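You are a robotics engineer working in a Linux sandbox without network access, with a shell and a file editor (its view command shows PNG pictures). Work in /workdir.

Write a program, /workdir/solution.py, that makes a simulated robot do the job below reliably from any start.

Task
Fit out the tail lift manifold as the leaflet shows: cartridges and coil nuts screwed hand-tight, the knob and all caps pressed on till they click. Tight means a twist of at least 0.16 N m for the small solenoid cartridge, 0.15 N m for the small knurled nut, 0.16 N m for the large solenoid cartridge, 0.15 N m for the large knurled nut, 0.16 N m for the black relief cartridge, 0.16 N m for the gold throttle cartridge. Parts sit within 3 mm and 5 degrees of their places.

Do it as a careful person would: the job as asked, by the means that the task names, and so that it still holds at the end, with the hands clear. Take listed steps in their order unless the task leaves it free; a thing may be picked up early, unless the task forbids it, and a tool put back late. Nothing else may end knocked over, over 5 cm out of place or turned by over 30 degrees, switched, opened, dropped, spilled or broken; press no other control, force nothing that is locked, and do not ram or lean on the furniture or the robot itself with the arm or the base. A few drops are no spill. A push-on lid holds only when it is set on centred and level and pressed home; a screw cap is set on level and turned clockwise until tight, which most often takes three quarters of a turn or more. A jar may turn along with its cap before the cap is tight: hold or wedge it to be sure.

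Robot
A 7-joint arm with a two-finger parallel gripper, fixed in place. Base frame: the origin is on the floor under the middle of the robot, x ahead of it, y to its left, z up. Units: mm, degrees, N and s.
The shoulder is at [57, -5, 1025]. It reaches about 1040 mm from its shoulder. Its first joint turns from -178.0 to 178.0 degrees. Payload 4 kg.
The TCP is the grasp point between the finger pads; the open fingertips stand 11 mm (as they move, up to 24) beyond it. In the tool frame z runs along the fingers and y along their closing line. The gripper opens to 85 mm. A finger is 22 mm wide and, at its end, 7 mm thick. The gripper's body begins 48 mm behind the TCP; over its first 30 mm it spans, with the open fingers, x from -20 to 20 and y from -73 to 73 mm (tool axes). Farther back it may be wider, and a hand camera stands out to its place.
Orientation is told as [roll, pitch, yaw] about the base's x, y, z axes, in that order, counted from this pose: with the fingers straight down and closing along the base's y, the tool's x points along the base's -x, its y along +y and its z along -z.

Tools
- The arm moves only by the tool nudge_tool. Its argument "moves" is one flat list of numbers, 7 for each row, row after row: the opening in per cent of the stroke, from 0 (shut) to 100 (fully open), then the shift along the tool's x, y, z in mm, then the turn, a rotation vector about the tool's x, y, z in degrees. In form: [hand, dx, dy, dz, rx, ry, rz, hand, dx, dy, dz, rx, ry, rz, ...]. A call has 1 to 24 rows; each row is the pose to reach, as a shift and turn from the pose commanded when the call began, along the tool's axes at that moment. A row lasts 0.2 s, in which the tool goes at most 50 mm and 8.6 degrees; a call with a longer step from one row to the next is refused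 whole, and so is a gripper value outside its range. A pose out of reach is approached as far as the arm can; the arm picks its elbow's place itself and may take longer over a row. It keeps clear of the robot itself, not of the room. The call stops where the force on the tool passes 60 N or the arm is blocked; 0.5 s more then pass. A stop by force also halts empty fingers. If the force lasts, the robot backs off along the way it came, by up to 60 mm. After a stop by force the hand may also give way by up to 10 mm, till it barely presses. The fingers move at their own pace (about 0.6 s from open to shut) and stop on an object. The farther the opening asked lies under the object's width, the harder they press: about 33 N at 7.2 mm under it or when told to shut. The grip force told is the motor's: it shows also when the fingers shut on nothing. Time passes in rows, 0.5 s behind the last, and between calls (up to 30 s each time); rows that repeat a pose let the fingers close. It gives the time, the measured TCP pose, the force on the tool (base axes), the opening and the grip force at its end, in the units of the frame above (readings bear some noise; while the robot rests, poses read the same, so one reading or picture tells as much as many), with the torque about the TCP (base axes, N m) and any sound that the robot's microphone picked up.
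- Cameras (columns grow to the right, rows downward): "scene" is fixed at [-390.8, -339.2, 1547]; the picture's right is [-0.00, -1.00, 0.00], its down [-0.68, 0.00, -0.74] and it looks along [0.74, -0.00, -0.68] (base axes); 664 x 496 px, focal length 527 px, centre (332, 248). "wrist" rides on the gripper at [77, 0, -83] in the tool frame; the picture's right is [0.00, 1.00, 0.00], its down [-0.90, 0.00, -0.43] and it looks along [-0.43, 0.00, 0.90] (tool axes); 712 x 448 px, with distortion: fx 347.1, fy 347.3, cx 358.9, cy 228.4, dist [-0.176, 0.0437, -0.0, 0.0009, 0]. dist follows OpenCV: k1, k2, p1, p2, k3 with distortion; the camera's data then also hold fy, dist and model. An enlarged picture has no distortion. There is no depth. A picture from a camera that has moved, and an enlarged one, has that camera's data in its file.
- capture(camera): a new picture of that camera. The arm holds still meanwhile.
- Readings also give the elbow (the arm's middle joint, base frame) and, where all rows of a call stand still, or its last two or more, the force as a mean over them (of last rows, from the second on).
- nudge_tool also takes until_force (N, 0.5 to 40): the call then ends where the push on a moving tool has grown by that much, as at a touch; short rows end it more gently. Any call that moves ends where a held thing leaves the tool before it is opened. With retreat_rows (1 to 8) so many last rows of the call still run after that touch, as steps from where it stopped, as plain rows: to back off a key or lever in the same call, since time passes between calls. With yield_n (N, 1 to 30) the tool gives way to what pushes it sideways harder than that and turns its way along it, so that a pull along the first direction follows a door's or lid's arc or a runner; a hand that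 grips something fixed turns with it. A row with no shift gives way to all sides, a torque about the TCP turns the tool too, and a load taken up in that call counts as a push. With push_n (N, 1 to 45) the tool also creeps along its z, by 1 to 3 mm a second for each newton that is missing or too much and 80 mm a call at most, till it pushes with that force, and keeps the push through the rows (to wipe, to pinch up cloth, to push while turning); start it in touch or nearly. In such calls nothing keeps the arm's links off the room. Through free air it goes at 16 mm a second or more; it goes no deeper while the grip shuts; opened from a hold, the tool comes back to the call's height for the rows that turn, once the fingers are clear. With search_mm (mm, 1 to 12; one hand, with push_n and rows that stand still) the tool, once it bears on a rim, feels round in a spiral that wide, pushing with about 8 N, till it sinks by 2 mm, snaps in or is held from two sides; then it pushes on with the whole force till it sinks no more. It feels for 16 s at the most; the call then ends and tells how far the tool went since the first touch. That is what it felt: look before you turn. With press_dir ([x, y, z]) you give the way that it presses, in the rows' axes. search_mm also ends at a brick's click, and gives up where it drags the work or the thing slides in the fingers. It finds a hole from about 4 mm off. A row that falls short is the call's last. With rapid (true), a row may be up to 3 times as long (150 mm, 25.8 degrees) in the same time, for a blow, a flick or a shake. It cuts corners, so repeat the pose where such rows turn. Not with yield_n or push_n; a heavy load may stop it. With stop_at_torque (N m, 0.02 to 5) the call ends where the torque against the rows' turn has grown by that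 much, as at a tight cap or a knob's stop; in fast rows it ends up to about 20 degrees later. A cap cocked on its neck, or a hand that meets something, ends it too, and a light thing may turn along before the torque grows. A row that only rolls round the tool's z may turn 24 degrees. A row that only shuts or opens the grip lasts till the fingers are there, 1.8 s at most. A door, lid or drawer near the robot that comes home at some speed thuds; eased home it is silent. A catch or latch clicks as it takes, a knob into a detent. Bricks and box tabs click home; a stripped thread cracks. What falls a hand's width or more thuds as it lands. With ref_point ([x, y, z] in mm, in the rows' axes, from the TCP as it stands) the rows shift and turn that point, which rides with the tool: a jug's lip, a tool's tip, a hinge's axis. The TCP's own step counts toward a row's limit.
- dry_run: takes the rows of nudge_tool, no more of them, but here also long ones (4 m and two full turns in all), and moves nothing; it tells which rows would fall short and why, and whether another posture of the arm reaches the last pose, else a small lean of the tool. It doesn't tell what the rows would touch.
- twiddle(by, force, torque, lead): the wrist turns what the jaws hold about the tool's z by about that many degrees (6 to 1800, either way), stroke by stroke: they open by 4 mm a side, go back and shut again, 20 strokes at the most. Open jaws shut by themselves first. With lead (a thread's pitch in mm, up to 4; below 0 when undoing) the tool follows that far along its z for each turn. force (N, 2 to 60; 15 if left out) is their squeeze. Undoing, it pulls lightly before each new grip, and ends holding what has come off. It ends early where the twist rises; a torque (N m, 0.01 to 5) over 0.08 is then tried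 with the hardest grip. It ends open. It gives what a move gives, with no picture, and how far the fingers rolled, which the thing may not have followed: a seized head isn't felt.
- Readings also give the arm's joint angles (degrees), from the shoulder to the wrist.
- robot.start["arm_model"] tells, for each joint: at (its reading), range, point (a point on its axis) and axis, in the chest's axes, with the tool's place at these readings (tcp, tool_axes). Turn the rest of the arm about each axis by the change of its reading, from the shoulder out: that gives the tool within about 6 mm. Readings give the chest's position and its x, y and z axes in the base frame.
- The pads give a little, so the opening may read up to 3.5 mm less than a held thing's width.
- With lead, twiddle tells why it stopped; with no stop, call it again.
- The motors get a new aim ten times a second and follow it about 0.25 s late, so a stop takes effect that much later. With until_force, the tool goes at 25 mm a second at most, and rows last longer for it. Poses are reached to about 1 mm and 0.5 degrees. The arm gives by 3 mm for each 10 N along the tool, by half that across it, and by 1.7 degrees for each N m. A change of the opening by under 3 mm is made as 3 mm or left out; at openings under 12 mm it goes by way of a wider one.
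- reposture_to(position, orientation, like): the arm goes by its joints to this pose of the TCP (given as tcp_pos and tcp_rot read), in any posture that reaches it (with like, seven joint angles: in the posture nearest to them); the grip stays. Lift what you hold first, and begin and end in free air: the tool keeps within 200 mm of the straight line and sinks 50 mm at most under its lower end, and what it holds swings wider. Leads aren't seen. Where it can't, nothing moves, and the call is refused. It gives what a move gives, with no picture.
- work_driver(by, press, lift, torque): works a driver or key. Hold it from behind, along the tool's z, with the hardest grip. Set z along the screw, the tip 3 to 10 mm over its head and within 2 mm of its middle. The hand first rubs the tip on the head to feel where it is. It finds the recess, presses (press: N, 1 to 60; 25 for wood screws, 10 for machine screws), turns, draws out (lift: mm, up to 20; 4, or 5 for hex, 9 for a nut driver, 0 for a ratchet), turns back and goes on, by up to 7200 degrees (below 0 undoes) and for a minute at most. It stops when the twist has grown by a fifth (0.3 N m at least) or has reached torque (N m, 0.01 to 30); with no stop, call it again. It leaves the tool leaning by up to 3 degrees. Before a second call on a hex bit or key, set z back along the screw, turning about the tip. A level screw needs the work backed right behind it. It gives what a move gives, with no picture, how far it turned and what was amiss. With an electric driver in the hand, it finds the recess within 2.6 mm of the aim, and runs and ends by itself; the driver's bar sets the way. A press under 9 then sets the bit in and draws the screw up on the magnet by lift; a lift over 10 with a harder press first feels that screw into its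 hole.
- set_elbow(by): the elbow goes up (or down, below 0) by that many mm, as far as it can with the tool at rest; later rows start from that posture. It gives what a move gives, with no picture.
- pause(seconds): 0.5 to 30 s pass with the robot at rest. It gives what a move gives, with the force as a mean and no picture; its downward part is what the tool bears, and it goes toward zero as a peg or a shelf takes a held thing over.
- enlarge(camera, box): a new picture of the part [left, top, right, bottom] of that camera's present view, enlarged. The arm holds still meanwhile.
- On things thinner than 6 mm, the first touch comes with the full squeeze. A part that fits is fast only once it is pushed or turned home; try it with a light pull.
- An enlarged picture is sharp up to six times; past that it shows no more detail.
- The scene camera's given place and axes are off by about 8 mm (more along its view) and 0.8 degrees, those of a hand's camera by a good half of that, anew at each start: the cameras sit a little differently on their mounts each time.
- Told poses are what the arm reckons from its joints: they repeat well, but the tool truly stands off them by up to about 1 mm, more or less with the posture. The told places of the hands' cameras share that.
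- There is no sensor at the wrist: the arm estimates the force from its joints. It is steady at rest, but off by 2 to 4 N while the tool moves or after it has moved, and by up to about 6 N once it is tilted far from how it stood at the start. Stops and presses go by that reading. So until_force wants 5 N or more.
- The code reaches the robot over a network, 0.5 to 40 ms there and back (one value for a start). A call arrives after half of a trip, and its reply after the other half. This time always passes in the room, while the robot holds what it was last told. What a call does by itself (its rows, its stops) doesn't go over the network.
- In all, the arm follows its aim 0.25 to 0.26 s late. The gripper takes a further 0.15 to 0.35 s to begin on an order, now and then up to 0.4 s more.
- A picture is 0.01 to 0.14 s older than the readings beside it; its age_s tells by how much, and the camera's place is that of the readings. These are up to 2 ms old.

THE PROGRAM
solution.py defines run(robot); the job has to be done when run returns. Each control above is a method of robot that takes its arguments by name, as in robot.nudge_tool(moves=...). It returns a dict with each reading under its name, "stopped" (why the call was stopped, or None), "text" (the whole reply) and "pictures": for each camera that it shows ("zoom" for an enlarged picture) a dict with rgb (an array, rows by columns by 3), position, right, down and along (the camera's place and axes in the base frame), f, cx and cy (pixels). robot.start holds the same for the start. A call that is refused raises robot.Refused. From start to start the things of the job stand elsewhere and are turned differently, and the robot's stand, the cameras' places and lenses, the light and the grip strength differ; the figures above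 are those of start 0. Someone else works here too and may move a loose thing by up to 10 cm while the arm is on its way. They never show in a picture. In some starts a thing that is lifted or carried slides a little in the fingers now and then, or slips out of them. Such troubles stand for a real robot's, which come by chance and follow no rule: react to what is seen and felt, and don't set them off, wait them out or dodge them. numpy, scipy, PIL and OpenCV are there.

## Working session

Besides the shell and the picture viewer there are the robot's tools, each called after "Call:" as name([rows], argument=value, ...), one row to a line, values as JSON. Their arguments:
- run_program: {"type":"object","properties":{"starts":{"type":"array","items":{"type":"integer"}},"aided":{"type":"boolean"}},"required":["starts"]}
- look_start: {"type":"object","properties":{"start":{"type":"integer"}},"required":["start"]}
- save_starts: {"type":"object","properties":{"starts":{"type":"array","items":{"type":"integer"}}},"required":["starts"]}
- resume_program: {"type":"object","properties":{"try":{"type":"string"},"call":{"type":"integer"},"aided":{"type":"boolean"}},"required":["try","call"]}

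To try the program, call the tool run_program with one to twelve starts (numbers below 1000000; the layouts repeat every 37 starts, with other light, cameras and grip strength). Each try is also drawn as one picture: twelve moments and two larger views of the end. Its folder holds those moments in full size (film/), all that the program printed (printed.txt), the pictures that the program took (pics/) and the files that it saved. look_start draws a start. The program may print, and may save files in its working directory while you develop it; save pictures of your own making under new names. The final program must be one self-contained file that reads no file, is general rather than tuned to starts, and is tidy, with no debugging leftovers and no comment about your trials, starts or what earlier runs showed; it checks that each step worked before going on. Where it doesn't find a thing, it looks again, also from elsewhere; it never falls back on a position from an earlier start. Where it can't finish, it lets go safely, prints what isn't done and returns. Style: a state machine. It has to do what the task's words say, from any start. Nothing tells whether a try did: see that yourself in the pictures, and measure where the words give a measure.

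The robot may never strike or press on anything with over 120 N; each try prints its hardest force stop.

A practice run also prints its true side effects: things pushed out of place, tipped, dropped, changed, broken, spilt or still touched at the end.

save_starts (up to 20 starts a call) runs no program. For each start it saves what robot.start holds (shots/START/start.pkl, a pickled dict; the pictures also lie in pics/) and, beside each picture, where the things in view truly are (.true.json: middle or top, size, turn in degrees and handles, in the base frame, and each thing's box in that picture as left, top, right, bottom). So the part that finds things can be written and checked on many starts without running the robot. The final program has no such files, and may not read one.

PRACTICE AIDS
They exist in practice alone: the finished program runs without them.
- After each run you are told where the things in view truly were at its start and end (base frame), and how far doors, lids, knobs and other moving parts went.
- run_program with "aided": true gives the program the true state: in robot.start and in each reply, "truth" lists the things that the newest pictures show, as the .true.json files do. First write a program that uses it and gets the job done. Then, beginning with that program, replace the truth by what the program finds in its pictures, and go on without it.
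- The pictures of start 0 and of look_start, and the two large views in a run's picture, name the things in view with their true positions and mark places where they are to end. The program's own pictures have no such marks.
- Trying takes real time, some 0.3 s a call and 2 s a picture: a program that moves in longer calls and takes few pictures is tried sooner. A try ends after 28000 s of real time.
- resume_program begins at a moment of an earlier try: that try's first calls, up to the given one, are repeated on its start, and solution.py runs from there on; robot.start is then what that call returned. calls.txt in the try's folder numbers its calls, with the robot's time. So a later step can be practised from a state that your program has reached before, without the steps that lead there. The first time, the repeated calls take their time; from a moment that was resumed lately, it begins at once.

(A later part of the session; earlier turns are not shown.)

```bash
cd /workdir && cat src/h_plan.py
```

```text
# ---------------------------------------------------------------- planning

ALLOWANCE = np.array([0, 0, 1, 2, 2, 2, 4, 4, 5, 5, 6, 10.])
FLOOR = 2.8
HOVER = 66.


@lru_cache(None)
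def hand_corners(width):
    boxes = hand(width).reshape(-1, 2, 3)
    picks = np.array(list(product((0, 1), repeat=3)))
    corners = boxes[:, picks, np.arange(3)]
    return np.concatenate([corners, corners * (1, -1, 1)], 1)


def hand_gap(tool, width, points):
    """How near the points come to the hand."""
    local = np.float32(tool[:3, :3].T) @ np.asarray(points, np.float32).T - np.float32(tool[:3, 3] @ tool[:3, :3])[:, None]
    local[1] = abs(local[1])
    x, y, z = local
    local = local[:, (z < 48) & (y < 98) & (x > -84) & (x < 126) & ((z < -24) | (abs(x) < 42) & (y < width / 2 + 56))]
    boxes = np.float32(hand(round(width)))
    outside = local - local.clip(boxes[:, :3, None], boxes[:, 3:, None])
    return (np.sqrt(np.einsum('bkn,bkn->bn', outside, outside).min(1, initial=900)) - ALLOWANCE).min()


def lowest(tools, width):
    """How high the hand stands over the bench."""
    heights = np.einsum('...k,bck->...bc', tools[..., 2, :3], hand_corners(round(width))).min(-1) - ALLOWANCE
    return heights.min(-1) + tools[..., 2, 3] - BENCH


def upward(tool):
    """The way up that keeps a thing between the open fingers."""
    return unit(UP - tool[2, 1] * tool[:3, 1])


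@dataclass(eq=False)
class Hold:
    """The tool's pose in the frame of a part, and the least and most that the part measures between the fingers."""
    tool: np.ndarray
    least: float
    width: float
    cost: float = 0.

    def fits(self, opening):
        return self.least - 4 < opening < self.width + 1.5


TIPS = Hold(pose((0, 0, tip(0)), downward(0)), 0, 0)


@lru_cache(None)
def holds(kind):
    """Ways to hold a kind of part, each of which may also be spun about its axis."""
    found = []
    leans = np.r_[np.arange(-60, 61, 7.5), np.arange(75, 300, 15)]
    for low, high, least, sided in kind.bands:
        width, line = least * (1.155 if sided else 1), np.outer(np.arange(low + .5, high), UP)
        heights = np.linspace(low + 4, high - 1.5, 5 if high - low < 20 else 7)
        for height, lean, depth, aside in product(heights, leans, (3.5, 7), (0, -5, 5)):
            tool = pose((0, 0, height), downward(0, lean)) @ pose((aside, 0, depth - tip(width)))
            x, _, z = carry(inverse(tool), line).T
            purchase = np.minimum(11 - abs(x), np.minimum(tip(width) - z, z - tip(width) + 37)).clip(0, 5).sum() / 5
            if purchase > 2 and (lean % 180 or depth < 5) and hand_gap(tool, width + 4, kind.core.cloud) > .5:
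                lever = abs(height - 45) / 4 + 4 * (not sided) if kind.family == 'cartridge' else 0
                found.append(Hold(tool, least, width, 60 / min(purchase, 18) + abs(aside) + lever))
    for depth in (6, 3, -2) if kind.length < FULL - 12 else ():
        tool = pose((0, 0, kind.length / 2), rot('x', 90)) @ pose((0, 0, depth - tip(kind.length)))
        if depth > 0 or kind.family != 'cartridge':
            found.append(Hold(tool, kind.length, kind.length, 20 - depth))
    return found


@dataclass(eq=False)
class Move:
    """A pose for the hand, to be reached from above with that opening."""
    tool: np.ndarray
    opening: float
    cost: float
    hold: Hold = None

    def above(self, height):
        return shifted(self.tool, height * upward(self.tool))


def tilt_cost(tools):
    tilts = np.degrees(np.arccos(np.clip(-tools[..., 2, 2], -1, 1)))
    return np.where(tilts < 63, tilts ** 2 / 250 + np.minimum(tilts, 7) / 3, np.inf)


class Space:
    """The room that the robot's reach and the things on the bench leave for the hand."""

    def __init__(self, chain, things):
        column = [circle(80, z, 24, chain.points[0]) for z in np.arange(BENCH, chain.shoulder[2] + 60, 20)]
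        self.chain, self.things = chain, things
        self.points = np.float32(np.concatenate(column + [thing.cloud for thing in things]))
        self.tree = cKDTree(self.points[sum(map(len, column)):] if things else [(0, 0, 0)])
        self.walls = [(inverse(thing.frame), solid) for thing in things if thing.kind is None
                      for solid in thing.shape.solids if solid.sharp.all()]

    def gap(self, tool, width):
        gap = hand_gap(tool, width, self.points)
        corners = carry(tool, hand_corners(round(width)))
        for frame, solid in self.walls if 0 < gap < 8 else ():
            outside = (carry(frame, corners) @ solid.normals.T - solid.offsets).max(-1)
            gap = min(gap, (outside.min(1) - ALLOWANCE).min())
        return gap

    def forearm_gap(self, joints):
        points = self.chain.forward(joints)[1]
        return self.tree.query(np.linspace(points[:, 3], points[:, 5], 8), distance_upper_bound=120)[0].min() - 60

    def entry(self, tool, openings, rise, least):
        """The move down to a pose with the first opening that leaves room to spare, or else the least gap; or None."""
        best = None
        for opening in openings:
            gap = np.inf
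            for lift in (0, *np.arange(10, rise, 18), rise):
                gap = min(gap, self.gap(shifted(tool, lift * upward(tool)), opening))
                if gap < least:
                    break
            else:
                cost = max(6.5 - gap, 0) ** 2 / 3 + (openings[0] - opening) / 2
                best = Move(tool, opening, cost) if best is None or cost < best.cost else best
                if gap > 5:
                    break
        joints = best and self.chain.posture(tool)
        if joints is None or not self.chain.spans(best.above(rise)) or self.forearm_gap(joints) < 10:
            return None
        best.cost += abs(joints[6]) / 60 + max(30 - self.chain.room(joints), 0) / 3 + max(20 - abs(joints[5]), 0) / 5
        return best

    def cheapest(self, tools, costs, judge, width, floor=FLOOR):
        """The cheapest of the moves that judge makes of these poses, given by their numbers; or None."""
        usable = self.chain.spans(tools, 4) & (lowest(tools, width) > floor)
        stretch = self.chain.stretch(tools)
        costs = costs + tilt_cost(tools) + np.maximum(np.maximum(stretch - SPAN[1], SPAN[0] - stretch) + 30, 0) / 4
        best, since, usable = None, 0, usable & np.isfinite(costs)
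        for index in np.flatnonzero(usable)[np.argsort(costs[usable])]:
            if best and (costs[index] > best.cost or since > 60):
                break
            move, since = judge(index), since + bool(best)
            if move and (best is None or move.cost + costs[index] < best.cost):
                best = move
                best.cost += costs[index]
        return best

    def set_down(self, hold, frames, rise, least):
        """The best move that brings a part, so held, into one of these poses."""
        tools, openings = np.array(frames) @ hold.tool, (hold.width + 10, hold.width + 5)
        return self.cheapest(tools, np.zeros(len(tools)), lambda index: self.entry(tools[index], openings, rise, least),
                             hold.width, FLOOR + least - 1.5)

    def pick_up(self, thing, mount, goals, onward):
        """The best move to take a part by a hold for which onward gives a cost, not None; it carries that hold."""
        ways, spins = holds(thing.kind), np.array([spun(spin) for spin in range(0, 360, 15)])
        tools = (thing.frame @ spins @ np.array([way.tool for way in ways])[:, None]).reshape(-1, 4, 4)
        slopes = np.degrees(np.arcsin(abs(tools[:, 2, 1]).clip(0, 1)))
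        later = tilt_cost(np.array(goals)[:, None] @ np.array([way.tool for way in ways])).min(0)
        costs = np.repeat([way.cost for way in ways] + later, len(spins)) + np.where(slopes < 38, .6 * slopes, np.inf)
        keep = np.flatnonzero(np.isfinite(costs))
        others, cloud = [other for other in self.things if other is not thing], thing.cloud
        near = [other for other in others if np.linalg.norm(other.middle - thing.middle) < other.shape.radius + 120]

        def judge(index):
            tool, way = tools[keep[index]], ways[keep[index] // len(spins)]
            if lowest(tool, way.width + 12) < FLOOR - 1 or hand_gap(tool, way.width + 4, cloud) < .5:
                return None
            move = self.entry(tool, (way.width + 16, way.width + 11, way.width + 6), HOVER, 1.5)
            hold = Hold(inverse(thing.frame) @ tool, way.least, way.width, way.cost)
            further = move and onward(way, hold)
            if further is None:
                return None
            eye = (move.above(HOVER) @ mount)[:3, 3]
            hidden = np.any([other.shape.hides(other.frame, eye, cloud[::9]) for other in near] + [cloud[::9, 0] > np.inf], 0)
            plug = 6 * (1 - hold.tool[1, 0]) * (thing.kind.family == 'coil')
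            move.cost, move.hold = move.cost + further - later[keep[index] // len(spins)] + 25 * hidden.mean() + plug, hold
            return move

        return self.cheapest(tools[keep], costs[keep], judge, min(way.width for way in ways))

    def arc(self, seat, hold, opening, longest):
        """The widest range of spins, up to the longest, through which the hand can turn a part in this seat."""
        spins, rolls = np.arange(0, 360, 10), []
        for spin in spins:
            tool = seat @ spun(spin) @ hold.tool
            free = self.chain.spans(tool, 15) and self.gap(tool, opening) > 2
            joints = self.chain.posture(tool) if free else None
            rolls.append(np.nan if joints is None or self.chain.room(joints) < 22 else joints[6])
        rolls, found = np.tile(rolls, 2), []
        for first in range(len(spins)):
            count = np.argmin(np.r_[abs(np.diff(rolls[first:first + 1 + longest // 10])) < 40, False])
            found += [(count, -abs(rolls[first:first + count + 1]).max(), spins[first])] * bool(count)
        count, _, first = max(found, default=(0, 0, 0))
        return first, first + 10 * count

    def raised(self, tool, rise):
        """A pose so much higher, leant in or out where the reach asks for it."""
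        tool = shifted(tool, rise * UP)
        for _ in range(40 * bool(rise)):
            if self.chain.spans(tool, 8):
                break
            tool = self.leant(tool, tool[:3, 3], 5 if self.chain.stretch(tool) > np.mean(SPAN) else -5)
        return tool

    def room(self, tool, width, load):
        """How near the hand and the points of its load come to anything, and how high over the bench they are."""
        if load is None:
            return self.gap(tool, width), lowest(tool, width)
        points = carry(tool, load)
        return (min(self.gap(tool, width), self.tree.query(points, distance_upper_bound=40)[0].min()),
                min(lowest(tool, width), points[:, 2].min() - BENCH))

    def route(self, start, joints, goal, width, load):
        """A free path to the goal for the hand and its load, over whatever is in the way; or None."""
        needs = np.minimum(np.minimum(self.room(start, width, load), self.room(goal, width, load)) - 2, (18, 60))
        rises = (0, 40, 90, 160, 260)
        firsts = [self.chain.solve(self.raised(start, rise), [joints]) for rise in rises]
        lasts = [self.chain.posture(self.raised(goal, rise), joints) for rise in rises]
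        for up, down in sorted(product(range(len(rises)), repeat=2), key=lambda pair: rises[pair[0]] + rises[pair[1]]):
            if not firsts[up][1][0] or lasts[down] is None:
                continue
            postures = sweep(firsts[up][0][0], lasts[down])
            path = [*between(start, self.raised(start, rises[up]), np.linspace(0, 1, 1 + rises[up] // 20)),
                    *self.chain.forward(postures)[0][1:-1],
                    *between(goal, self.raised(goal, rises[down]), np.linspace(0, 1, 1 + rises[down] // 20))[::-1]]
            middle = range(rises[up] // 20, len(path) - rises[down] // 20)
            wide = np.minimum(needs[0] + 4 * np.minimum(np.arange(len(path)), np.arange(len(path))[::-1]), 18)
            if self.forearm_gap(postures) > 10 and all(
                    (np.array(self.room(path[index], width, load)) >= (wide[index] if index in middle else needs[0], needs[1])).all()
                    for index in np.random.default_rng(0).permutation(len(path))):
                return path
        return None

    def lane(self, start, goal, girth, top, step=10.):
        """A line between two points, seen from above, that keeps a thing over bare bench and away from its edges."""
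        spots = np.array(list(product(*(np.arange(min(ends) - 200, max(ends) + 200, step) for ends in zip(start[:2], goal[:2])))))
        room = cKDTree(self.points[:, :2]).query(spots)[0] - girth
        reach = np.linalg.norm(spots - self.chain.shoulder[:2], axis=1)
        cost = (1 + 8 * np.clip(1 - room / 25, 0, 1) + np.maximum(beyond(top, spots) + 80, 0) / 10
                + np.maximum(abs(reach - 500) - 170, 0) / 5)
        grid = cKDTree(spots)
        pairs = grid.query_pairs(2.3 * step, output_type='ndarray')
        weights = cost[pairs].sum(1) * np.linalg.norm(spots[pairs[:, 0]] - spots[pairs[:, 1]], axis=1)
        first, last = grid.query([start[:2], goal[:2]])[1]
        _, onward = dijkstra(coo_matrix((weights, pairs.T), (len(spots),) * 2), False, last, return_predecessors=True)
        line = [first]
        while line[-1] != last:
            line.append(onward[line[-1]])
        return np.r_[[start[:2]], gaussian_filter1d(spots[line], 1, axis=0, mode='nearest')[1:-1], [goal[:2]]]

    def low_route(self, start, joints, goal, width, load, top):
        """A path on which a load would not fall far: along its lane, and no higher than it has to be; or None."""
        last = self.chain.posture(goal, joints)
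        if last is None:
            return None
        middle = load.mean(0)
        line = self.lane(carry(start, middle), carry(goal, middle), np.ptp(carry(goal, load)[:, :2], axis=0).max() / 2, top)
        along = np.r_[0, np.cumsum(np.linalg.norm(np.diff(line, axis=0), axis=1) + 1e-3)]
        postures = sweep(joints, last, int(along[-1] / 12))
        stations = np.linspace(0, along[-1], len(postures))
        tools = self.chain.forward(postures)[0]
        tools[0], tools[-1] = start, goal
        tools[:, :2, 3] = np.transpose([np.interp(stations, along, values) for values in line.T]) - tools[:, :2, :3] @ middle
        apart = abs(stations - stations[:, None])
        for _ in range(5):
            for tool in tools:
                tool[2, 3] += 22 - self.room(tool, width, load)[1]
                while self.room(tool, width, load)[0] < 13 and tool[2, 3] < BENCH + 330:
                    tool[2, 3] += 10
            tools[[0, -1], 2, 3] = np.maximum(tools[[0, -1], 2, 3], (start[2, 3], goal[2, 3]))
            tools[:, 2, 3] = (tools[:, 2, 3] - 1.8 * np.maximum(apart - 13, 0)).max(1)
            stretch = self.chain.stretch(tools)
            over, under = ((excess - .8 * apart).max(1).clip(0) for excess in (stretch - SPAN[1] + 22, SPAN[0] + 22 - stretch))
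            if self.chain.spans(tools, 12)[1:-1].all():
                break
            draws = (over - under).clip(-2 * apart[[0, -1]].min(0), 2 * apart[[0, -1]].min(0))
            tools = np.array([self.leant(tool, carry(tool, middle), draw) for tool, draw in zip(tools, draws)])
        postures, reached = self.chain.solve(tools, postures)
        if (reached.all() and self.chain.spans(tools).all() and self.chain.room(postures).min() > 3
                and abs(np.diff(postures, axis=0)).max() < 15 and self.forearm_gap(postures) > 10
                and min(self.room(tool, width, load)[0] for tool in tools) > 10):
            return [start, *tools, goal]
        return None

    def leant(self, tool, pivot, draw):
        """The pose leant about a point, so that the wrist comes that much nearer to the shoulder."""
        wrist = carry(tool, (0, 0, -WRIST))
        axis = np.cross(wrist - pivot, unit(self.chain.shoulder - wrist))
        return twist(np.r_[pivot, np.degrees(draw * axis / max(axis @ axis, 1e4))]) @ shifted(tool, -pivot)

    def handiness(self, thing):
        """How much room a plain grip from above would have round a part, up to 5 mm."""
        low, high, least, _ = thing.kind.head
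        x, y, _ = carry(thing.frame, (0, 0, (low + high) / 2))
        yaws = heading(thing.frame[:3, 2]) + np.array([0, 180]) if thing.lying else range(0, 360, 30)
        tools = [pose((x, y, thing.bottom + 6 + tip(least)), downward(yaw)) for yaw in yaws]
        return max(min(self.gap(tool, least + 14), 5) if self.chain.spans(tool, 15) else 0 for tool in tools)

    def way_out(self, thing, top, skip):
        """How the shut fingertips can bring a thing into the open, by pushing it from behind or else from on top.

        Gives their move down, their shift from there and whether they are on top; or None."""
        kind, cloud = thing.kind, thing.cloud
        crown = carry(thing.frame, (0, 0, (kind.head[0] + kind.head[1]) / 2))
        crown[2] = cloud[np.linalg.norm((cloud - crown)[:, :2], axis=1) < 13, 2].max()

        def merit(shift):
            room = np.array([np.minimum(self.tree.query(cloud[::3] + share * shift)[0], 45) for share in middles(8, 1)])
            reach = np.linalg.norm((crown + shift - self.chain.shoulder)[:2])
            return (10 * self.handiness(thing.moved(shift)) + room[-1].mean() / 2 + 12 * min(room.min(), 4)
                    - np.linalg.norm(shift) / 6 - max(abs(reach - 520) - 130, 0) / 2 - max(beyond(top, crown + shift) + 70, 0))

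        ways = [max(((merit(way * length), *way * length) for length in (15, 25, 40, 60, 90, 130))) for way in circle(1)]
        shifts = [np.array(way[1:]) for way in sorted(ways, reverse=True)[skip:skip + 9]]
        for first, on_top, rank in product((0, 3, 6), (False, True), range(3)):
            way, length = unit(shifts[first + rank]), min(np.linalg.norm(shifts[first + rank]), 50)
            x, y, _ = ((cloud - crown) @ rot('z', heading(way))).T
            behind = np.r_[crown[:2], thing.bottom] + way * (x[abs(y) < 15].min() - 17)
            spots = [(crown if on_top else behind + (FLOOR + 1 + abs(lean) / 5) * UP, lean) for lean in (0, 12, -12, 25, -25)]
            frames = [pose(spot, rot('z', heading(way) + yaw) @ rot('y', lean))
                      for spot, lean in spots for yaw in range(0, 360, 30 if on_top else 90)]
            shift = way * (length if on_top else length + 8)
            clear = [frame for frame in frames if (on_top or hand_gap(frame @ TIPS.tool, 0, cloud) > 2)
                     and self.chain.spans(shifted(frame, shift) @ TIPS.tool, 5)
                     and all(self.gap(shifted(frame, share * shift) @ TIPS.tool, 0) > 2 for share in (.3, .6, 1))]
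            move = clear and self.set_down(TIPS, clear, HOVER, 1.5)
            if move:
                return move, shift, on_top
        return None
```

```bash
cd /workdir && sed -n 1,400p src/i_job.py
```

```text
# ---------------------------------------------------------------- the job

PATIENCE = 8        # faults after which a place is given up
STAMINA = 100       # states after which it is given up all the same
SHIFT = 9000        # seconds after which the whole job is


class Job:
    """The state machine: each state does a piece of the work, checks it and names the next state."""

    def __init__(self, robot):
        self.robot, self.arm = robot, Arm(robot)
        self.mount = inverse(self.arm.tcp) @ View(robot.start['pictures']['wrist']).told
        self.fix, self.gains = np.eye(4), np.ones(3)
        self.manifold = self.bench = None
        self.todo, self.skipped = list(ORDER), []
        self.part = self.hold = self.move = self.goal = self.here = self.lost = None
        self.held = self.aside = self.proof = False
        self.spare = []
        self.states = self.faults = self.looks = self.asides = 0

    def run(self):
        state = self.locate
        while state:
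            self.states += 1
            try:
                if self.states % STAMINA == 0:
                    self.faults = max(self.faults, PATIENCE)
                    raise Fault('the work does not get on')
                state = state()
            except (Fault, self.robot.Refused, ValueError, IndexError, cv2.error) as fault:
                print(f'{self.step if self.bench and self.todo else "manifold"}: {fault}')
                state = None if state == self.finish else self.recover
        for step in dict.fromkeys(self.skipped + self.todo):
            print(f'Not done: {step}')

    @property
    def step(self):
        return self.todo[0]

    @property
    def above(self):
        """The steps already done whose parts sit on top of this one's."""
        return [step for step in self.bench.fitted if step.place == self.step.place and step.home > self.step.home]

    @property
    def lying_about(self):
        """The kinds of all the parts that are not on the manifold or in the hand."""
        kinds = [step.kind for step in STEPS if step not in self.bench.fitted]
        if self.held:
            kinds.remove(self.part.kind)
        return kinds

    # ------------------------------------------------------------ seeing and moving

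    def space(self, without=None):
        return Space(self.arm.chain, self.bench.besides(without) if self.bench else [])

    def view(self, picture=None):
        blocker = Thing(fingers(round(self.arm.width)), self.arm.tcp)
        return View(picture or self.arm.picture(), self.fix, self.gains, [blocker])

    def close_up(self, view, thing, margin=8.):
        """An enlarged picture of a thing that the view shows."""
        pixels = view.project(thing.cloud)
        half = (np.ptp(pixels, axis=0) / 2 + margin * view.scale(thing.middle)) / view.size
        half = view.size * np.clip(half.max(), 1 / 12, 1 / 2)
        centre = np.clip((pixels.min(0) + pixels.max(0)) / 2, half, view.size - half)
        return self.view(self.arm.picture(frame=[int(value) for value in (*(centre - half), *(centre + half))]))

    def go(self, goal):
        """Bring the hand, and what it holds, through free air to a pose."""
        space, arm = self.space(), self.arm
        load = carry(inverse(self.hold.tool), self.part.shape.cloud[::3]) if self.held else None
        width, speed = max(arm.width, arm.opening), 100 if self.held else 235
        if not self.held and abs(arm.joints[2]) > 40:
            arm.raise_elbow()
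        path = (self.held and space.low_route(arm.tcp, arm.joints, goal, width, load, self.bench.top)
                or space.route(arm.tcp, arm.joints, goal, width, load))
        if path and arm.follow(paced(path, speed, 8.2) + [goal]):
            return
        self.check_load()
        if path and 'force' in arm.stopped:
            raise Fault('the hand met something on its way')
        high = space.raised(goal, max(BENCH + 400 - goal[2, 3], 0))
        joints = arm.chain.posture(high)
        path = (joints is not None and arm.heave(BENCH + 400) and arm.reposture(high, joints)
                and space.route(arm.tcp, arm.joints, goal, width, load))
        if not (path and arm.follow(paced(path, speed, 8.2) + [goal])):
            self.check_load()
            raise Fault('the arm finds no way there')

    def check_load(self):
        if self.held and self.arm.width < self.hold.least - 5:
            self.held, self.part.frame = False, self.arm.tcp @ inverse(self.hold.tool)
            raise self.lose('has slipped out of the fingers')

    def lose(self, how):
        """The fault of a part whose place is no longer known."""
        self.bench.tumbled.add(self.part.kind)
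        self.lost, self.bench.loose = self.part, [thing for thing in self.bench.loose if thing is not self.part]
        return Fault(f'the {self.part.kind.name} {how}')

    def look_at(self, point, ways, distance, across=None):
        """A picture of a point from the first of these directions that the arm can take, or None."""
        space, chain = self.space(), self.arm.chain
        for way in ways:
            flat = unit(np.cross(UP, point - chain.shoulder)) if across is None else across
            for turn in (0, 45, -45, 90, -90, 180) if across is None else (0,):
                right = unit(np.cross(np.cross(way, rot('z', turn) @ -flat), way))
                camera = pose(point + distance * way, np.c_[right, np.cross(-way, right), -way])
                tool = camera @ inverse(self.mount)
                free = lowest(tool, FULL) > 50 and chain.spans(tool, 10) and space.gap(tool, self.arm.opening) > 15
                joints = chain.posture(tool) if free else None
                if joints is not None and (across is not None or chain.plain(joints)):
                    self.go(tool)
                    self.arm.rest()
                    return self.view()
        return None

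    def overlook(self, point, across=None, distance=400.):
        """A picture of the bench round a point, from as straight above as the arm can."""
        inward = unit((self.arm.chain.shoulder - point) * (1, 1, 0))
        return self.look_at(point, [unit(UP + inward * slope) for slope in np.arange(0, 1.3, .12)], distance, across)

    def overview(self, rows):
        spots = [(x, y, -HEIGHT) for index, y in enumerate(rows) for x in (-420, -220, 0, 200, 380)[::(-1) ** index]]
        views = [self.overlook(carry(self.manifold, spot), -self.manifold[:3, 0]) for spot in spots]
        return [view for view in views if view]

    def sighted(self, view):
        """The manifold's pose as this picture has it."""
        others = [thing for thing in self.bench.besides(self.bench.block) if thing is not self.bench.plate]
        if self.held:
            others.append(Thing(self.part.shape, self.arm.tcp @ inverse(self.hold.tool)))
        pivot = self.step.seat(self.manifold, 0)
        block, share = fit(self.bench.block, [view], (1, 1, 1, .05, .05, .1), (2.5, 1.5, 1), others, pivot)
        if share < .3:
            raise Fault('the manifold is not to be seen where it stood')
        return block.frame

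    # ------------------------------------------------------------ setting up

    def locate(self):
        """Find the manifold and bring the arm into a plain posture over it."""
        arm, pictures = self.arm, [self.robot.start['pictures'][name] for name in ('scene', 'wrist')]
        arm.grip(FULL)
        for azimuth in (0, -50, 50, -100, 100, None):
            guess = next((frame for frame in (find_manifold(View(p)) for p in pictures) if frame is not None), None)
            if guess is not None:
                axes = downward(heading(guess[:3, 1]) + 180, 21)
                station = pose(carry(guess, (0, 40, 350)) - axes @ self.mount[:3, 3], axes)
                if self.swing_to(station):
                    self.manifold = find_manifold(View(arm.picture()))
                    if self.manifold is not None:
                        return self.survey
            if azimuth is not None:
                self.swing_to(pose(arm.chain.shoulder + rot('z', azimuth) @ (450, 0, 60), downward(azimuth + 180, 21)))
                pictures = [arm.picture('scene'), arm.picture()]
        print('The manifold is not to be found.')
        return self.finish

    def swing_to(self, tool):
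        joints = self.arm.chain.posture(tool)
        arrived = joints is not None and self.arm.reposture(tool, joints)
        self.arm.rest()
        return arrived

    def survey(self):
        """Look over the bench, measure the camera's mount on the manifold and find the parts."""
        self.bench, self.fix, self.gains = None, np.eye(4), np.ones(3)
        views = self.overview((30,))
        self.gains = balance(views)
        views = [view.corrected(self.fix, self.gains) for view in views]
        self.bench = self.furnish(views)
        near, yaw = [], heading(self.manifold[:3, 1]) + 180
        for x, z, rolls in ((90, 70, (-90, 0, 90)), (0, 135, (130, 0, -130)), (-90, 70, (-90, 0, 90))):
            for roll in rolls:
                tool = pose(carry(self.manifold, (x, -10, z)), downward(yaw + roll))
                if self.arm.chain.spans(tool) and self.arm.chain.posture(tool) is not None:
                    self.go(tool)
                    self.arm.rest()
                    near.append(self.view())
        nipples = [Thing(shape, self.manifold) for shape in NIPPLES]
        self.fix, self.manifold, agreement = calibrate(near, self.manifold, nipples, BENCH + HEIGHT)
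        if agreement < .5:
            self.bench = None
            raise Fault('the pictures of the manifold do not agree')
        views, near = ([view.corrected(self.fix, self.gains) for view in group] for group in (views, near))
        self.bench = self.furnish(views)
        self.bench.update(views, self.lying_about)
        if len(self.bench.loose) < len(STEPS):
            self.bench.update(near, self.lying_about)
        return self.choose

    def furnish(self, views):
        leaflet = find_leaflet(views, self.manifold)
        if leaflet is None:
            leaflet = find_leaflet(self.overview((160,)), self.manifold)
        if leaflet is None:
            self.bench = None
            raise Fault('the leaflet, which the arm has to keep clear of, is not to be found')
        return Bench(self.manifold, leaflet, bench_top(views, self.manifold))

    # ------------------------------------------------------------ fetching a part

    def choose(self):
        if not self.todo or self.arm.reply['time_s'] > SHIFT:
            return self.finish
        if self.step in self.bench.fitted:
            return self.inspect
        parts = [thing for thing in self.bench.loose if thing.kind is self.step.kind]
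        if self.lost or not parts:
            return self.seek
        space, self.aside = self.space(), False
        parts = [thing for thing in parts if thing.bottom > LEVELS[-1] - 5] or parts
        for self.part in sorted(parts, key=lambda thing: np.linalg.norm(thing.middle - self.arm.tcp[:3, 3])):
            if self.plan(space):
                return self.approach
        return self.make_room

    def seek(self):
        """Look for a missing part: where it was lost, over the bench, on the manifold and along the bench's edges."""
        lost, self.lost = self.lost, None
        kind = lost.kind if lost else self.step.kind

        def found(views=()):
            views = [view for view in views if view]
            if views:
                self.bench.update(views, self.lying_about, any_way=True)
            return sum(thing.kind is kind for thing in self.bench.loose) >= self.lying_about.count(kind)

        if found():
            return self.choose
        self.arm.grip(FULL)
        if lost:
            spots = np.r_[lost.middle[:2], BENCH] + circle(70, 0, 2) @ self.manifold[:3, :3].T
            if found([self.overlook(spot, distance=330) for spot in spots]):
                return self.choose
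        if found(self.overview((30,))):
            return self.choose
        sides = ((-330, 0), (-180, 0), (-90, -90), (90, -90), (180, 0), (90, 90), (-90, 90))
        views = [view for view in (self.overlook(carry(self.manifold, (*side, -HEIGHT)), distance=260) for side in sides) if view]
        if not found(views):
            charts = [Chart(view, self.bench.top, self.bench.besides(None)) for view in views]
            self.bench.loose += filter(None, [rummage(charts, kind, self.bench)])
        if found() or found(self.overview((-120, 200))):
            return self.choose
        self.faults += 2
        raise Fault(f'the {kind.name} is not to be found')

    def seats(self, manifold, height):
        spins = (1,) if self.step.kind.family == 'coil' else range(0, 360, 15)
        return [self.step.seat(manifold, height) @ spun(spin) for spin in spins]

    def destination(self, space, hold, least):
        """The move that sets the part, so held, on its place or else aside on the bench."""
        step = self.step
        if self.aside:
            return space.set_down(hold, self.spare, HOVER, least)
        return space.set_down(hold, self.seats(self.manifold, step.rests), step.meets + 12 - step.rests, least)

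    def plan(self, space):
        """Choose how to take the part so that it can also be set down; False where there is no way."""
        after, known = self.space(without=self.part), {}

        def onward(way, hold):
            key = hold if self.part.kind.family == 'coil' or self.aside else way
            if key not in known:
                known[key] = self.destination(after, hold, 1.5)
            return known[key] and known[key].cost

        self.move = space.pick_up(self.part, self.mount, self.spare if self.aside else self.seats(self.manifold, 0), onward)
        return bool(self.move) and (self.aside or self.move.cost < 60 + 12 * self.faults)

    def plan_aside(self):
        """Choose how to bring the part to a free spot of the bench; False where there is no way."""
        space, self.aside, kind = self.space(), True, self.part.kind
        for tilt in (TOPPLING, 180) if tilt_of(self.part.frame) > 135 and 0 in kind.stable else kind.stable:
            self.spare = self.spare_poses(tilt)
            if self.plan(space):
                return True
        return False

    def make_room(self):
        """The part cannot go straight to its place: set it aside first, or else push it into the open."""
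        self.faults += .5
        if self.faults > PATIENCE:
            raise Fault('the part lies where the hand cannot take it')
        return self.approach if self.asides < 4 and self.plan_aside() else self.shove

    def clear_round(self):
        """Set aside one of the parts that hem this one in."""
        hemmed, tree = self.part, cKDTree(self.part.cloud)
        gaps = {thing: tree.query(thing.cloud)[0].min() for thing in self.bench.loose if thing is not hemmed}
        for self.part in sorted(gaps, key=gaps.get):
            if gaps[self.part] < 45 and self.plan_aside():
                return self.approach
        self.part = hemmed
        raise self.lose('lies where the hand cannot get at it')

    def shove(self):
        """Push the part along the bench with the shut fingertips."""
        arm, part = self.arm, self.part
        found = self.space(without=part).way_out(part, self.bench.top, int(self.faults) % 4 * 2)
        if not found:
            return self.clear_round
        move, shift, on_top = found
        self.asides = 0
        arm.opening = FULL
        self.go(move.above(HOVER))
        arm.rest()
        before = part.middle
        self.bench.update([self.view()], self.lying_about)
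        if part not in self.bench.loose or np.linalg.norm(part.middle - before) > 4:
            return self.choose
        arm.grip(0)
        if arm.line(move.above(8), 25, until_force=8) and arm.line(move.above(-6 * on_top), 7, until_force=6) != on_top:
            if on_top and part.kind.family == 'cartridge':
                arm.stroke(shift, 10)
            else:
                arm.line(shifted(arm.aim, shift), 20, until_force=12)
            part.frame = shifted(part.frame, .9 * (arm.tcp - move.tool)[:3, 3] * (1, 1, 0))
        arm.line(shifted(arm.aim, HOVER * UP), 60)
        arm.grip(FULL)
        self.bench.update([self.view()], self.lying_about, any_way=True)
        return self.choose

    def spare_poses(self, tilt):
        """Poses for the part on a free spot of the bench within easy reach."""
        spots = carry(self.manifold, list(product(range(-500, 501, 20), range(-300, 301, 20), (10 - HEIGHT,))))
        outward = spots - self.arm.chain.shoulder
        room = np.minimum(self.space(without=self.part).tree.query(spots)[0], -1.3 * beyond(self.bench.top, spots))
        best = (np.minimum(room, 110) - np.maximum(abs(np.hypot(*outward[:, :2].T) - 540) - 70, 0) / 2
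                - np.linalg.norm(spots - self.part.middle, axis=1) / 40 - 200 * (self.bench.level_at(spots) != BENCH)).argmax()
        turns = range(0, 360, 15) if tilt % 180 == 0 else heading(outward[best]) + np.arange(90, 271, 30)
        frames = [self.part.kind.resting(*spots[best, :2], BENCH, tilt, turn).frame for turn in turns]
        if tilt % 180 and self.part.kind.family != 'coil':
            frames = [frame @ spun(spin) for frame in frames for spin in range(0, 360, 30)]
        return frames

    def approach(self):
        """Hover over the part and see whether it is still where, and what, it was taken for."""
        part, arm, move = self.part, self.arm, self.move
        if part.kind.family == 'cap' and not part.sure:
            return self.examine
        arm.opening = min(move.opening + 30, FULL)
        self.go(move.above(HOVER))
        arm.rest()
        view, before = self.view(), part.frame
        self.bench.update([view], self.lying_about)
        if part not in self.bench.loose:
            raise self.lose('is no longer there')
        others = self.bench.besides(part)
        charts = [Chart(picture, self.bench.top, others) for picture in (view, self.close_up(view, part, 14))]
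        closer, share = settle(resolve(part, charts, others, True)[0], [charts[1].view], others, (1, .7))
        if share < .3:
            raise self.lose('is not what lies there')
        turned = closer.frame[:3, 2] @ before[:3, 2] < -.7 and part.kind.family != 'cartridge'
        part.frame = (flipped(closer) if turned else closer).frame
        tool, change = part.frame @ move.hold.tool, untwist(inverse(before) @ part.frame)
        part.sure &= tilt_of(twist(change)) < 30
        lift = max(FLOOR - lowest(tool, move.hold.width), 0)
        move.tool = shifted(tool, lift * UP)
        if (abs(change[:3]).max() < 15 and abs(change[3:]).max() < 8 and lift < 1.5 and (part.sure or part.kind.family != 'cap')
                and self.space().entry(move.tool, (move.opening,), HOVER, .3)):
            return self.take
        self.looks += 1
        if self.looks > 4:
            raise Fault(f'the pose of the {part.kind.name} stays unclear')
        return self.approach if self.plan(self.space()) else self.choose

    def examine(self):
        """See which end of a cap is the open one."""
        part = self.part
        others, axis = self.bench.besides(part), part.frame[:3, 2]
        if 45 < tilt_of(part.frame) < 135:
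            ways = [unit(UP + slope * side * rot('z', turn) @ axis)
                    for slope in (.8, .55) for turn in (0, 25, -25) for side in (1, -1)]
        else:
            ways = [unit(UP + point) for radius in (.01, .3, .6) for point in circle(radius, 0, 6)]
        rims = carry(part.frame, np.r_[circle(part.kind.girth, 0), circle(part.kind.girth, part.kind.length)])
        ways.sort(key=lambda way: np.any([t.shape.hides(t.frame, part.middle + 200 * way, rims) for t in others], 0).sum() // 4)
        view = self.look_at(part.middle, ways[self.looks % 3:], 200)
        if view:
            self.bench.update([view], self.lying_about)
        if not view or part not in self.bench.loose:
            raise self.lose('is not to be seen')
        close = self.close_up(view, part)
        part.frame = resolve(part, [Chart(picture, self.bench.top, others) for picture in (view, close)], others, True)[0].frame
        eye = carry(inverse(part.frame), view.eye)
        mouth = hollow(close, part, others)
        if (mouth > .5) != (eye[2] < 0):
            part.frame = flipped(part).frame
        self.looks += 1
        part.sure = abs(unit(eye)[2]) > .38 and abs(mouth - .5) > .15 or self.looks > 2
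        return self.choose
```

```bash
cd /workdir && sed -n 401,770p src/i_job.py
```

```text
    def take(self):
        """Go down round the part, shut the fingers on it and lift it."""
        part, arm, move = self.part, self.arm, self.move
        self.asides += self.aside
        arm.grip(move.opening)
        if not (arm.follow(paced([arm.aim, move.above(HOVER - 1), move.above(36)], 100, 8))
                and arm.line(move.above(3), 25, until_force=8)):
            raise self.lose('has something in its way')
        view, others, shift = self.view(), self.bench.besides(part), np.zeros(3)
        if view.shows(part.cloud, others).mean() > .6:
            seen, share = settle(part, [view], others, (2, 1))
            if share < .25:
                raise self.lose('is not between the fingers')
            shift = ((seen.middle - part.middle) * (1, 1, 0)).clip(-2, 2)
        arm.line(shifted(move.tool, shift), 10, hold=1, until_force=7)
        arm.grip(0)
        self.hold = Hold(inverse(shifted(part.frame, shift)) @ arm.tcp, move.hold.least, move.hold.width)
        if not (self.hold.fits(arm.width) and arm.line(shifted(arm.aim, 8 * upward(move.tool)), 25, until_force=20)):
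            arm.grip(move.opening)
            raise self.lose('does not come up with the fingers')
        self.bench.loose.remove(part)
        self.held = True
        arm.line(move.above(25), 60)
        self.check_load()
        return self.carry_over

    def measure_hold(self, view):
        """See how the part now sits in the fingers; False where it is not to be made out."""
        tcp, kind = self.arm.tcp, self.part.kind
        guess = Thing(kind.shape, tcp @ inverse(self.hold.tool), kind)
        close, pivot = self.close_up(view, guess, 12), tcp @ pose((0, 0, tip(self.hold.width) - 6))
        best = (guess, 0)
        for reach, swing in ((1.5, 0), (4, 0), (9, 0), *product((5,), (10, -10, 20, -20, 30, -30, 42, -42))):
            seen, spread = Thing(kind.shape, pivot @ pose(axes=rot('y', swing)) @ inverse(pivot) @ guess.frame, kind), reach / 1.5
            seen, _ = fit(seen, [close], (spread, .7, spread, .3, 1.5 * spread, .3), (reach, reach / 2, 1), (), pivot)
            if kind.family == 'coil':
                seen = plugged(seen, [close], (), 9)
            elif kind.family == 'cartridge':
                seen, _ = max((fit(Thing(kind.shape, seen.frame @ spun(spin), kind), [close], (.1, .1, .1, 0, 0, 5), (2, 1), (),
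                                   seen.frame) for spin in (0, 20, -20)), key=lambda result: result[1])
            best = max(best, fit(seen, [close], (.7, .5, .7, .3, 1, .3), (.6, .4), (), pivot), key=lambda result: result[1])
            if best[1] > .75 - abs(swing) / 200:
                break
        if best[1] < .66 - .06 * min(self.faults, 5):
            return False
        self.hold = Hold(inverse(best[0].frame) @ tcp, self.hold.least, self.hold.width)
        return True

    def carry_over(self):
        """Carry the part over its place and line it up there by eye."""
        arm, space = self.arm, self.space()
        self.move = self.destination(space, self.hold, -.5)
        if not self.move:
            raise Fault('the part cannot be set down as it is held')
        self.go(shifted(self.move.tool, (HOVER / 2 if self.aside else self.step.meets + 14 - self.step.rests) * UP))
        arm.rest()
        self.check_load()
        view, self.goal = self.view(), self.move.tool @ inverse(self.hold.tool)
        self.part.sure = self.measure_hold(view)
        slide = untwist(inverse(self.move.tool) @ self.goal @ self.hold.tool)
        if np.linalg.norm(slide[3:]) > 7 and self.looks < 3:
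            self.looks += 1
            return self.carry_over
        if self.aside:
            return self.put_aside
        if not self.part.sure:
            raise Fault('the part is not to be made out in the fingers')
        if space.gap(self.goal @ self.hold.tool, self.hold.width) < -.5:
            raise Fault('the part has slid too far in the fingers')
        self.here = self.sighted(view)
        self.goal = self.here @ inverse(self.manifold) @ self.goal
        return self.set_on

    def put_aside(self):
        """Lower the part till it touches the bench, and let it go."""
        arm, part, tool = self.arm, self.part, self.goal @ self.hold.tool
        if arm.line(shifted(tool, 6 * UP), 20, until_force=7):
            arm.line(shifted(tool, -14 * UP), 7, until_force=6)
        self.check_load()
        part.frame = self.goal
        if abs(tilt_of(self.goal) - TOPPLING) < 5:
            part.frame = part.kind.resting(*part.middle[:2], BENCH, 90, heading(self.goal[:3, 2])).frame
        self.let_go(self.move.opening, HOVER)
        if not part.sure:
            raise self.lose('was put down as it hung in the fingers')
        part.sure, self.looks = False, 0
        self.bench.loose.append(part)
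        return self.choose

    def let_go(self, opening, rise):
        arm = self.arm
        arm.grip(opening)
        self.held = False
        start, way = arm.aim, upward(arm.aim)
        arm.follow(paced([start, shifted(start, 15 * way)], 50, 8)
                   + paced([shifted(start, 15 * way), shifted(start, max(rise, 20) * way)], 150, 8))

    # ------------------------------------------------------------ fitting it

    def height(self):
        """How high over the block the lower end of the part between the fingers is."""
        return (inverse(self.here) @ self.arm.tcp @ inverse(self.hold.tool))[2, 3]

    def set_on(self):
        """Lower the part on to its place; where it lands on a rim, feel for the way in."""
        arm, step = self.arm, self.step
        is_cap = step.kind.family == 'cap'
        down = step.rests + (7 if is_cap else 2)

        def tool_at(height):
            return shifted(self.goal @ self.hold.tool, (height - step.rests) * UP)

        def astray():
            return np.linalg.norm((arm.tcp - tool_at(0))[:2, 3]) > 4.5

        arm.clicked = False
        arm.line(tool_at(step.meets + 4), 40, hold=1)
        arm.line(tool_at(step.rests - 2.5), 10, until_force=7)
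        for _ in range(2):
            self.check_load()
            if self.height() > down and not astray():
                arm.feel(3, 10)
        self.check_load()
        if astray() or self.height() > (down if is_cap or step.twist else step.meets - 12):
            arm.line(shifted(arm.aim, (step.meets + 14 - self.height()) * UP), 40)
            self.check_load()
            self.faults += 1
            if int(self.faults) % 3:
                return self.carry_over
            raise Fault('the part does not go on')
        if is_cap and not arm.clicked:
            arm.line(tool_at(step.rests - 6), 6, until_force=16)
        height = max(self.height(), step.home)
        self.proof = arm.clicked if is_cap else not step.twist and height < down
        self.bench.fitted[step] = Thing(step.kind.shape, shifted(
            self.manifold @ inverse(self.here) @ self.goal, (height - step.rests) * UP), step.kind)
        self.let_go(self.move.opening, step.kind.length + height - arm.tcp[2, 3] + self.here[2, 3] + 45)
        if step.twist:
            return self.try_thread if step.kind.family == 'nut' else self.screw
        return self.press if is_cap and not self.proof else self.inspect

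    def try_thread(self):
        """A nut that has sunk home without a turn has missed its thread: it is the wrong way up."""
        part = self.bench.fitted[self.step]
        self.open_wide()
        offset = self.gauge(part, self.view())
        if offset is None or offset[2] > 2.5:
            return self.screw
        part.frame = flipped(part).frame
        self.faults += 1
        return self.take_off

    def take_off(self):
        """Count a part that does not sit right among the loose ones again."""
        self.part = self.bench.fitted.pop(self.step)
        self.part.sure = True
        self.bench.loose.append(self.part)
        return self.choose

    def open_wide(self):
        self.arm.grip(FULL if self.space().gap(self.arm.tcp, FULL) > 5 else self.arm.opening)

    def press(self):
        """Press the part with the shut fingertips till it clicks."""
        arm, step, part = self.arm, self.step, self.bench.fitted[self.step]
        move = self.space(without=part).set_down(TIPS, self.seats(self.manifold, step.home + step.kind.length), 40, 0)
        if not move:
            raise Fault('the hand cannot get at the part to press it')
        proud = part.frame[2, 3] - self.manifold[2, 3] - step.home
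        self.go(shifted(move.tool, (proud + 30) * UP))
        arm.grip(0)
        arm.clicked = False
        if arm.line(shifted(move.tool, (proud + 4) * UP), 25, until_force=8):
            arm.line(shifted(move.tool, -14 * UP), 6, until_force=min(34 + 3 * self.faults, 40))
        self.proof |= arm.clicked
        arm.line(shifted(arm.aim, 45 * UP), 100)
        return self.inspect

    def straddle(self, part, band, leans, shortest, longest, lead=1.):
        """Bring the open fingers down round a band of a part on its place.

        Gives the opening and the angle through which the hand is free to turn; that share of it lies clockwise."""
        arm, step, space = self.arm, self.step, self.space(without=part)
        low, high, least, sided = band
        width, seat = least * (1.155 if sided else 1), step.seat(self.manifold, step.home)
        opening, reach = width + 9, min(high - low - 3, 24)
        for lean in leans:
            tool = pose((0, 0, high - reach + abs(lean) / 6.3), downward(0, lean)) @ pose((0, 0, -tip(width)))
            self.hold = Hold(tool, least, width)
            first, last = space.arc(seat, self.hold, opening, longest)
            if last - first >= shortest and hand_gap(tool, width + 4, part.shape.cloud) > .5:
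                break
        else:
            raise Fault('the hand has no room to turn the part')

        def tool_at(manifold, rise):
            height = part.frame[2, 3] - self.manifold[2, 3] + rise
            return step.seat(manifold, height) @ spun(first + lead * (last - first)) @ self.hold.tool

        arm.opening = opening + 20
        self.go(tool_at(self.manifold, step.kind.length - high + reach + 12 + 15 * len(self.above)))
        arm.rest()
        self.here = self.sighted(self.view())
        arm.grip(opening)
        if not (arm.line(tool_at(self.here, reach + 4), 40)
                and arm.line(tool_at(self.here, 0), 15, hold=1, until_force=8)):
            raise Fault('the fingers met something on the way down')
        return opening, last - first

    def leave(self, part, opening):
        """Note how far down the part has come, and take the fingers off it."""
        step = self.step
        part.frame = step.seat(self.manifold, max(self.height(), step.home))
        self.let_go(opening, step.kind.length - self.hold.tool[2, 3] + 40 + 15 * len(self.above))

    def wind_back(self, start):
        """Turn the open hand anticlockwise round the part to a pose that it started from."""
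        angle = (20 - heading((self.arm.tcp[:3, :3] @ start[:3, :3].T)[:, 0])) % 360 - 20
        if angle > 1:
            self.arm.wind(self.step.seat(self.here, 0), angle, 24, 0)
        self.arm.line(start, 20)

    def screw(self):
        """Run the part down its thread, by its stem where it has a long one."""
        arm, step, part = self.arm, self.step, self.bench.fitted[self.step]
        opening, _ = self.straddle(part, step.kind.bands[-1] if step.kind.length > 100 else step.kind.head, (0,), 120, 240)
        start, left, turned, down = arm.aim, self.height() - step.home, 0., False
        while not down and turned < 360 * (left + 2) / LEAD:
            turned += max(arm.twiddle(720, .2), 90)
            down, empty = bool(arm.stopped), arm.width < 3
            self.wind_back(shifted(start, -min(LEAD * turned / 360, left) * UP))
        self.leave(part, opening)
        return self.tighten if down and not empty else self.inspect

    def tighten(self):
        """Turn the part by its head, in slow strokes, till two in a row are stopped by the twist."""
        arm, step, part = self.arm, self.step, self.bench.fitted[self.step]
        opening, stroke = self.straddle(part, step.kind.head, (0, 25, -25, 32, -32), 40, 80)
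        seat, start, stops = step.seat(self.here, 0), arm.aim, 0
        for _ in range(12):
            arm.grip(0)
            if not self.hold.fits(arm.width):
                break
            arm.wind(seat, -stroke, 2.5, -LEAD * stroke / 360, stop_at_torque=step.twist)
            stops = stops + 1 if 'torque' in arm.stopped else 0
            angle = -heading((arm.tcp[:3, :3] @ start[:3, :3].T)[:, 0])
            arm.grip(opening)
            if stops == 2 or self.height() < step.home - 2:
                break
            start = shifted(start, -LEAD * angle / 360 * UP)
            self.wind_back(start)
        self.proof = stops == 2
        self.leave(part, opening)
        return self.inspect

    def align(self):
        """Turn a coil on its stem till its plug points to the leaflet; a nut on it is tried again afterwards."""
        arm, step, part = self.arm, self.step, self.bench.fitted[self.step]
        angle = 1 - heading((inverse(self.manifold) @ part.frame)[:3, 0])
        opening, arc = self.straddle(part, (step.kind.length / 2 + 8, *step.kind.head[1:]), (0, 15, -15), 30, 60, .5)
        arm.grip(0)
        arm.wind(step.seat(self.here, 0), np.clip(angle, -arc / 2, arc / 2), 1, 0, stop_at_torque=.25)
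        self.leave(part, opening)
        self.todo[1:1] = [nut for nut in self.above if nut not in self.todo]
        self.proof = False
        return self.inspect

    def gauge(self, part, view):
        """How far a picture shows the part off its home, as a shift and a turn; None where it does not show it."""
        step, others = self.step, self.bench.besides(part)
        home = step.seat(self.sighted(view), step.home)
        proud = part.frame[2, 3] - self.manifold[2, 3] - step.home
        guesses = [Thing(part.shape, home @ pose((0, 0, lift)) @ spun(spin), part.kind)
                   for lift in {0, 3, 6, 10, round(proud)}
                   for spin in ((0, 20, 40) if part.kind.family == 'cartridge' else (0,))]
        close = self.close_up(view, Thing(part.shape, shifted(home, proud / 2 * UP)), 10 + abs(proud) / 2)
        seen, share = max((fit(guess, [close], (.4, .4, 1.5, 1, 1, 5), (2, 1, .6), others, guess.frame) for guess in guesses),
                          key=lambda result: result[1] - (result[0].frame[2, 3] - home[2, 3]) / 200)
        if part.kind.family == 'coil':
            seen, share = fit(plugged(seen, [close], others, 30), [close], (.4, .4, .4, 0, 0, 0), (1, .6), others)
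        if share < .55:
            return None
        offset = inverse(home) @ seen.frame
        part.frame = step.seat(self.manifold, step.home) @ offset
        return np.r_[offset[:3, 3], tilt_of(offset), heading(offset[:3, 0]) * (part.kind.family == 'coil')]

    def inspect(self):
        """See that the part sits home, from the side where there is doubt; if it does not, work on it again."""
        step, part = self.step, self.bench.fitted[self.step]
        family = part.kind.family

        def seated(offset):
            return offset is not None and (abs(offset) < (2, 2, 2, 4, 3.5)).all()

        self.open_wide()
        offset = None if family == 'coil' else self.gauge(part, self.view())
        if not (seated(offset) and self.proof):
            slopes = (-.15, 0, .15, .3, .5) if family == 'coil' else (1, .6, .3)
            ways = [self.manifold[:3, :3] @ unit(rot('z', turn) @ (0, -slope, 1))
                    for slope in slopes for turn in (0, 30, -30, 60, -60)]
            view = self.look_at(part.middle, ways, 190)
            offset = self.gauge(part, view) if view else offset
        if (seated(offset) and family in ('spacer', 'coil')
                or self.proof and (offset is None or seated(offset) or self.faults > PATIENCE / 2)):
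            self.move_on(self.todo[1:])
            return self.choose
        self.faults += 1
        if family == 'coil' and offset is not None and seated(offset * (1, 1, 1, 1, 0)) and self.faults < 4:
            return self.align
        if self.above:
            print(f'{step}: it may not sit quite right')
            self.move_on(self.todo[1:])
            return self.choose
        if self.faults > PATIENCE:
            raise Fault('the part does not go home')
        if offset is None:
            self.part = self.bench.fitted.pop(step)
            raise self.lose('is not on its place')
        if step.twist and (self.proof or offset[2] < step.rests - step.home - 1.5):
            return self.screw if offset[2] > 1 else self.tighten
        if family == 'cap' and (self.proof or offset[3] < 6 and self.faults < 3):
            return self.press
        return self.take_off

    # ------------------------------------------------------------ trouble, and the end

    def recover(self):
        """Get clear after a fault and try again; give up a place after too many."""
        self.faults, self.looks = self.faults + 1, 0
        if self.held:
            return self.unload
        if self.faults > PATIENCE:
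            if not (self.bench and self.todo):
                return self.finish
            self.skipped += [step for step in self.todo if step.place == self.step.place]
            self.move_on([step for step in self.todo if step not in self.skipped])
        self.rise(max(70 - lowest(self.arm.tcp, self.arm.width), 30))
        return self.choose if self.bench else self.locate

    def move_on(self, todo):
        self.todo = todo
        self.states = self.faults = self.looks = self.asides = 0

    def rise(self, height):
        self.arm.line(self.space().raised(self.arm.aim, height), 80)

    def unload(self):
        """Find a spot on the bench for a part that cannot go to its place as it is held."""
        space, self.aside, tilts = self.space(), True, self.part.kind.stable
        tilts += (TOPPLING, 180) * (0 in tilts)
        for lift, tilt in product((0, 5, 12), tilts) if self.faults <= PATIENCE + 2 else ():
            self.spare = [shifted(frame, lift * UP) for frame in self.spare_poses(tilt)]
            if self.destination(space, self.hold, -.5):
                return self.carry_over
        self.held = False
        self.arm.line(shifted(self.arm.aim, (BENCH - self.arm.aim[2, 3]) * UP), 12, until_force=6)
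        self.part.frame = self.arm.tcp @ inverse(self.hold.tool)
        self.let_go(self.hold.width + 10, HOVER)
        raise self.lose('had to be put down where it was')

    def finish(self):
        """Take the hand clear."""
        self.rise(100)


def run(robot):
    Job(robot).run()
```

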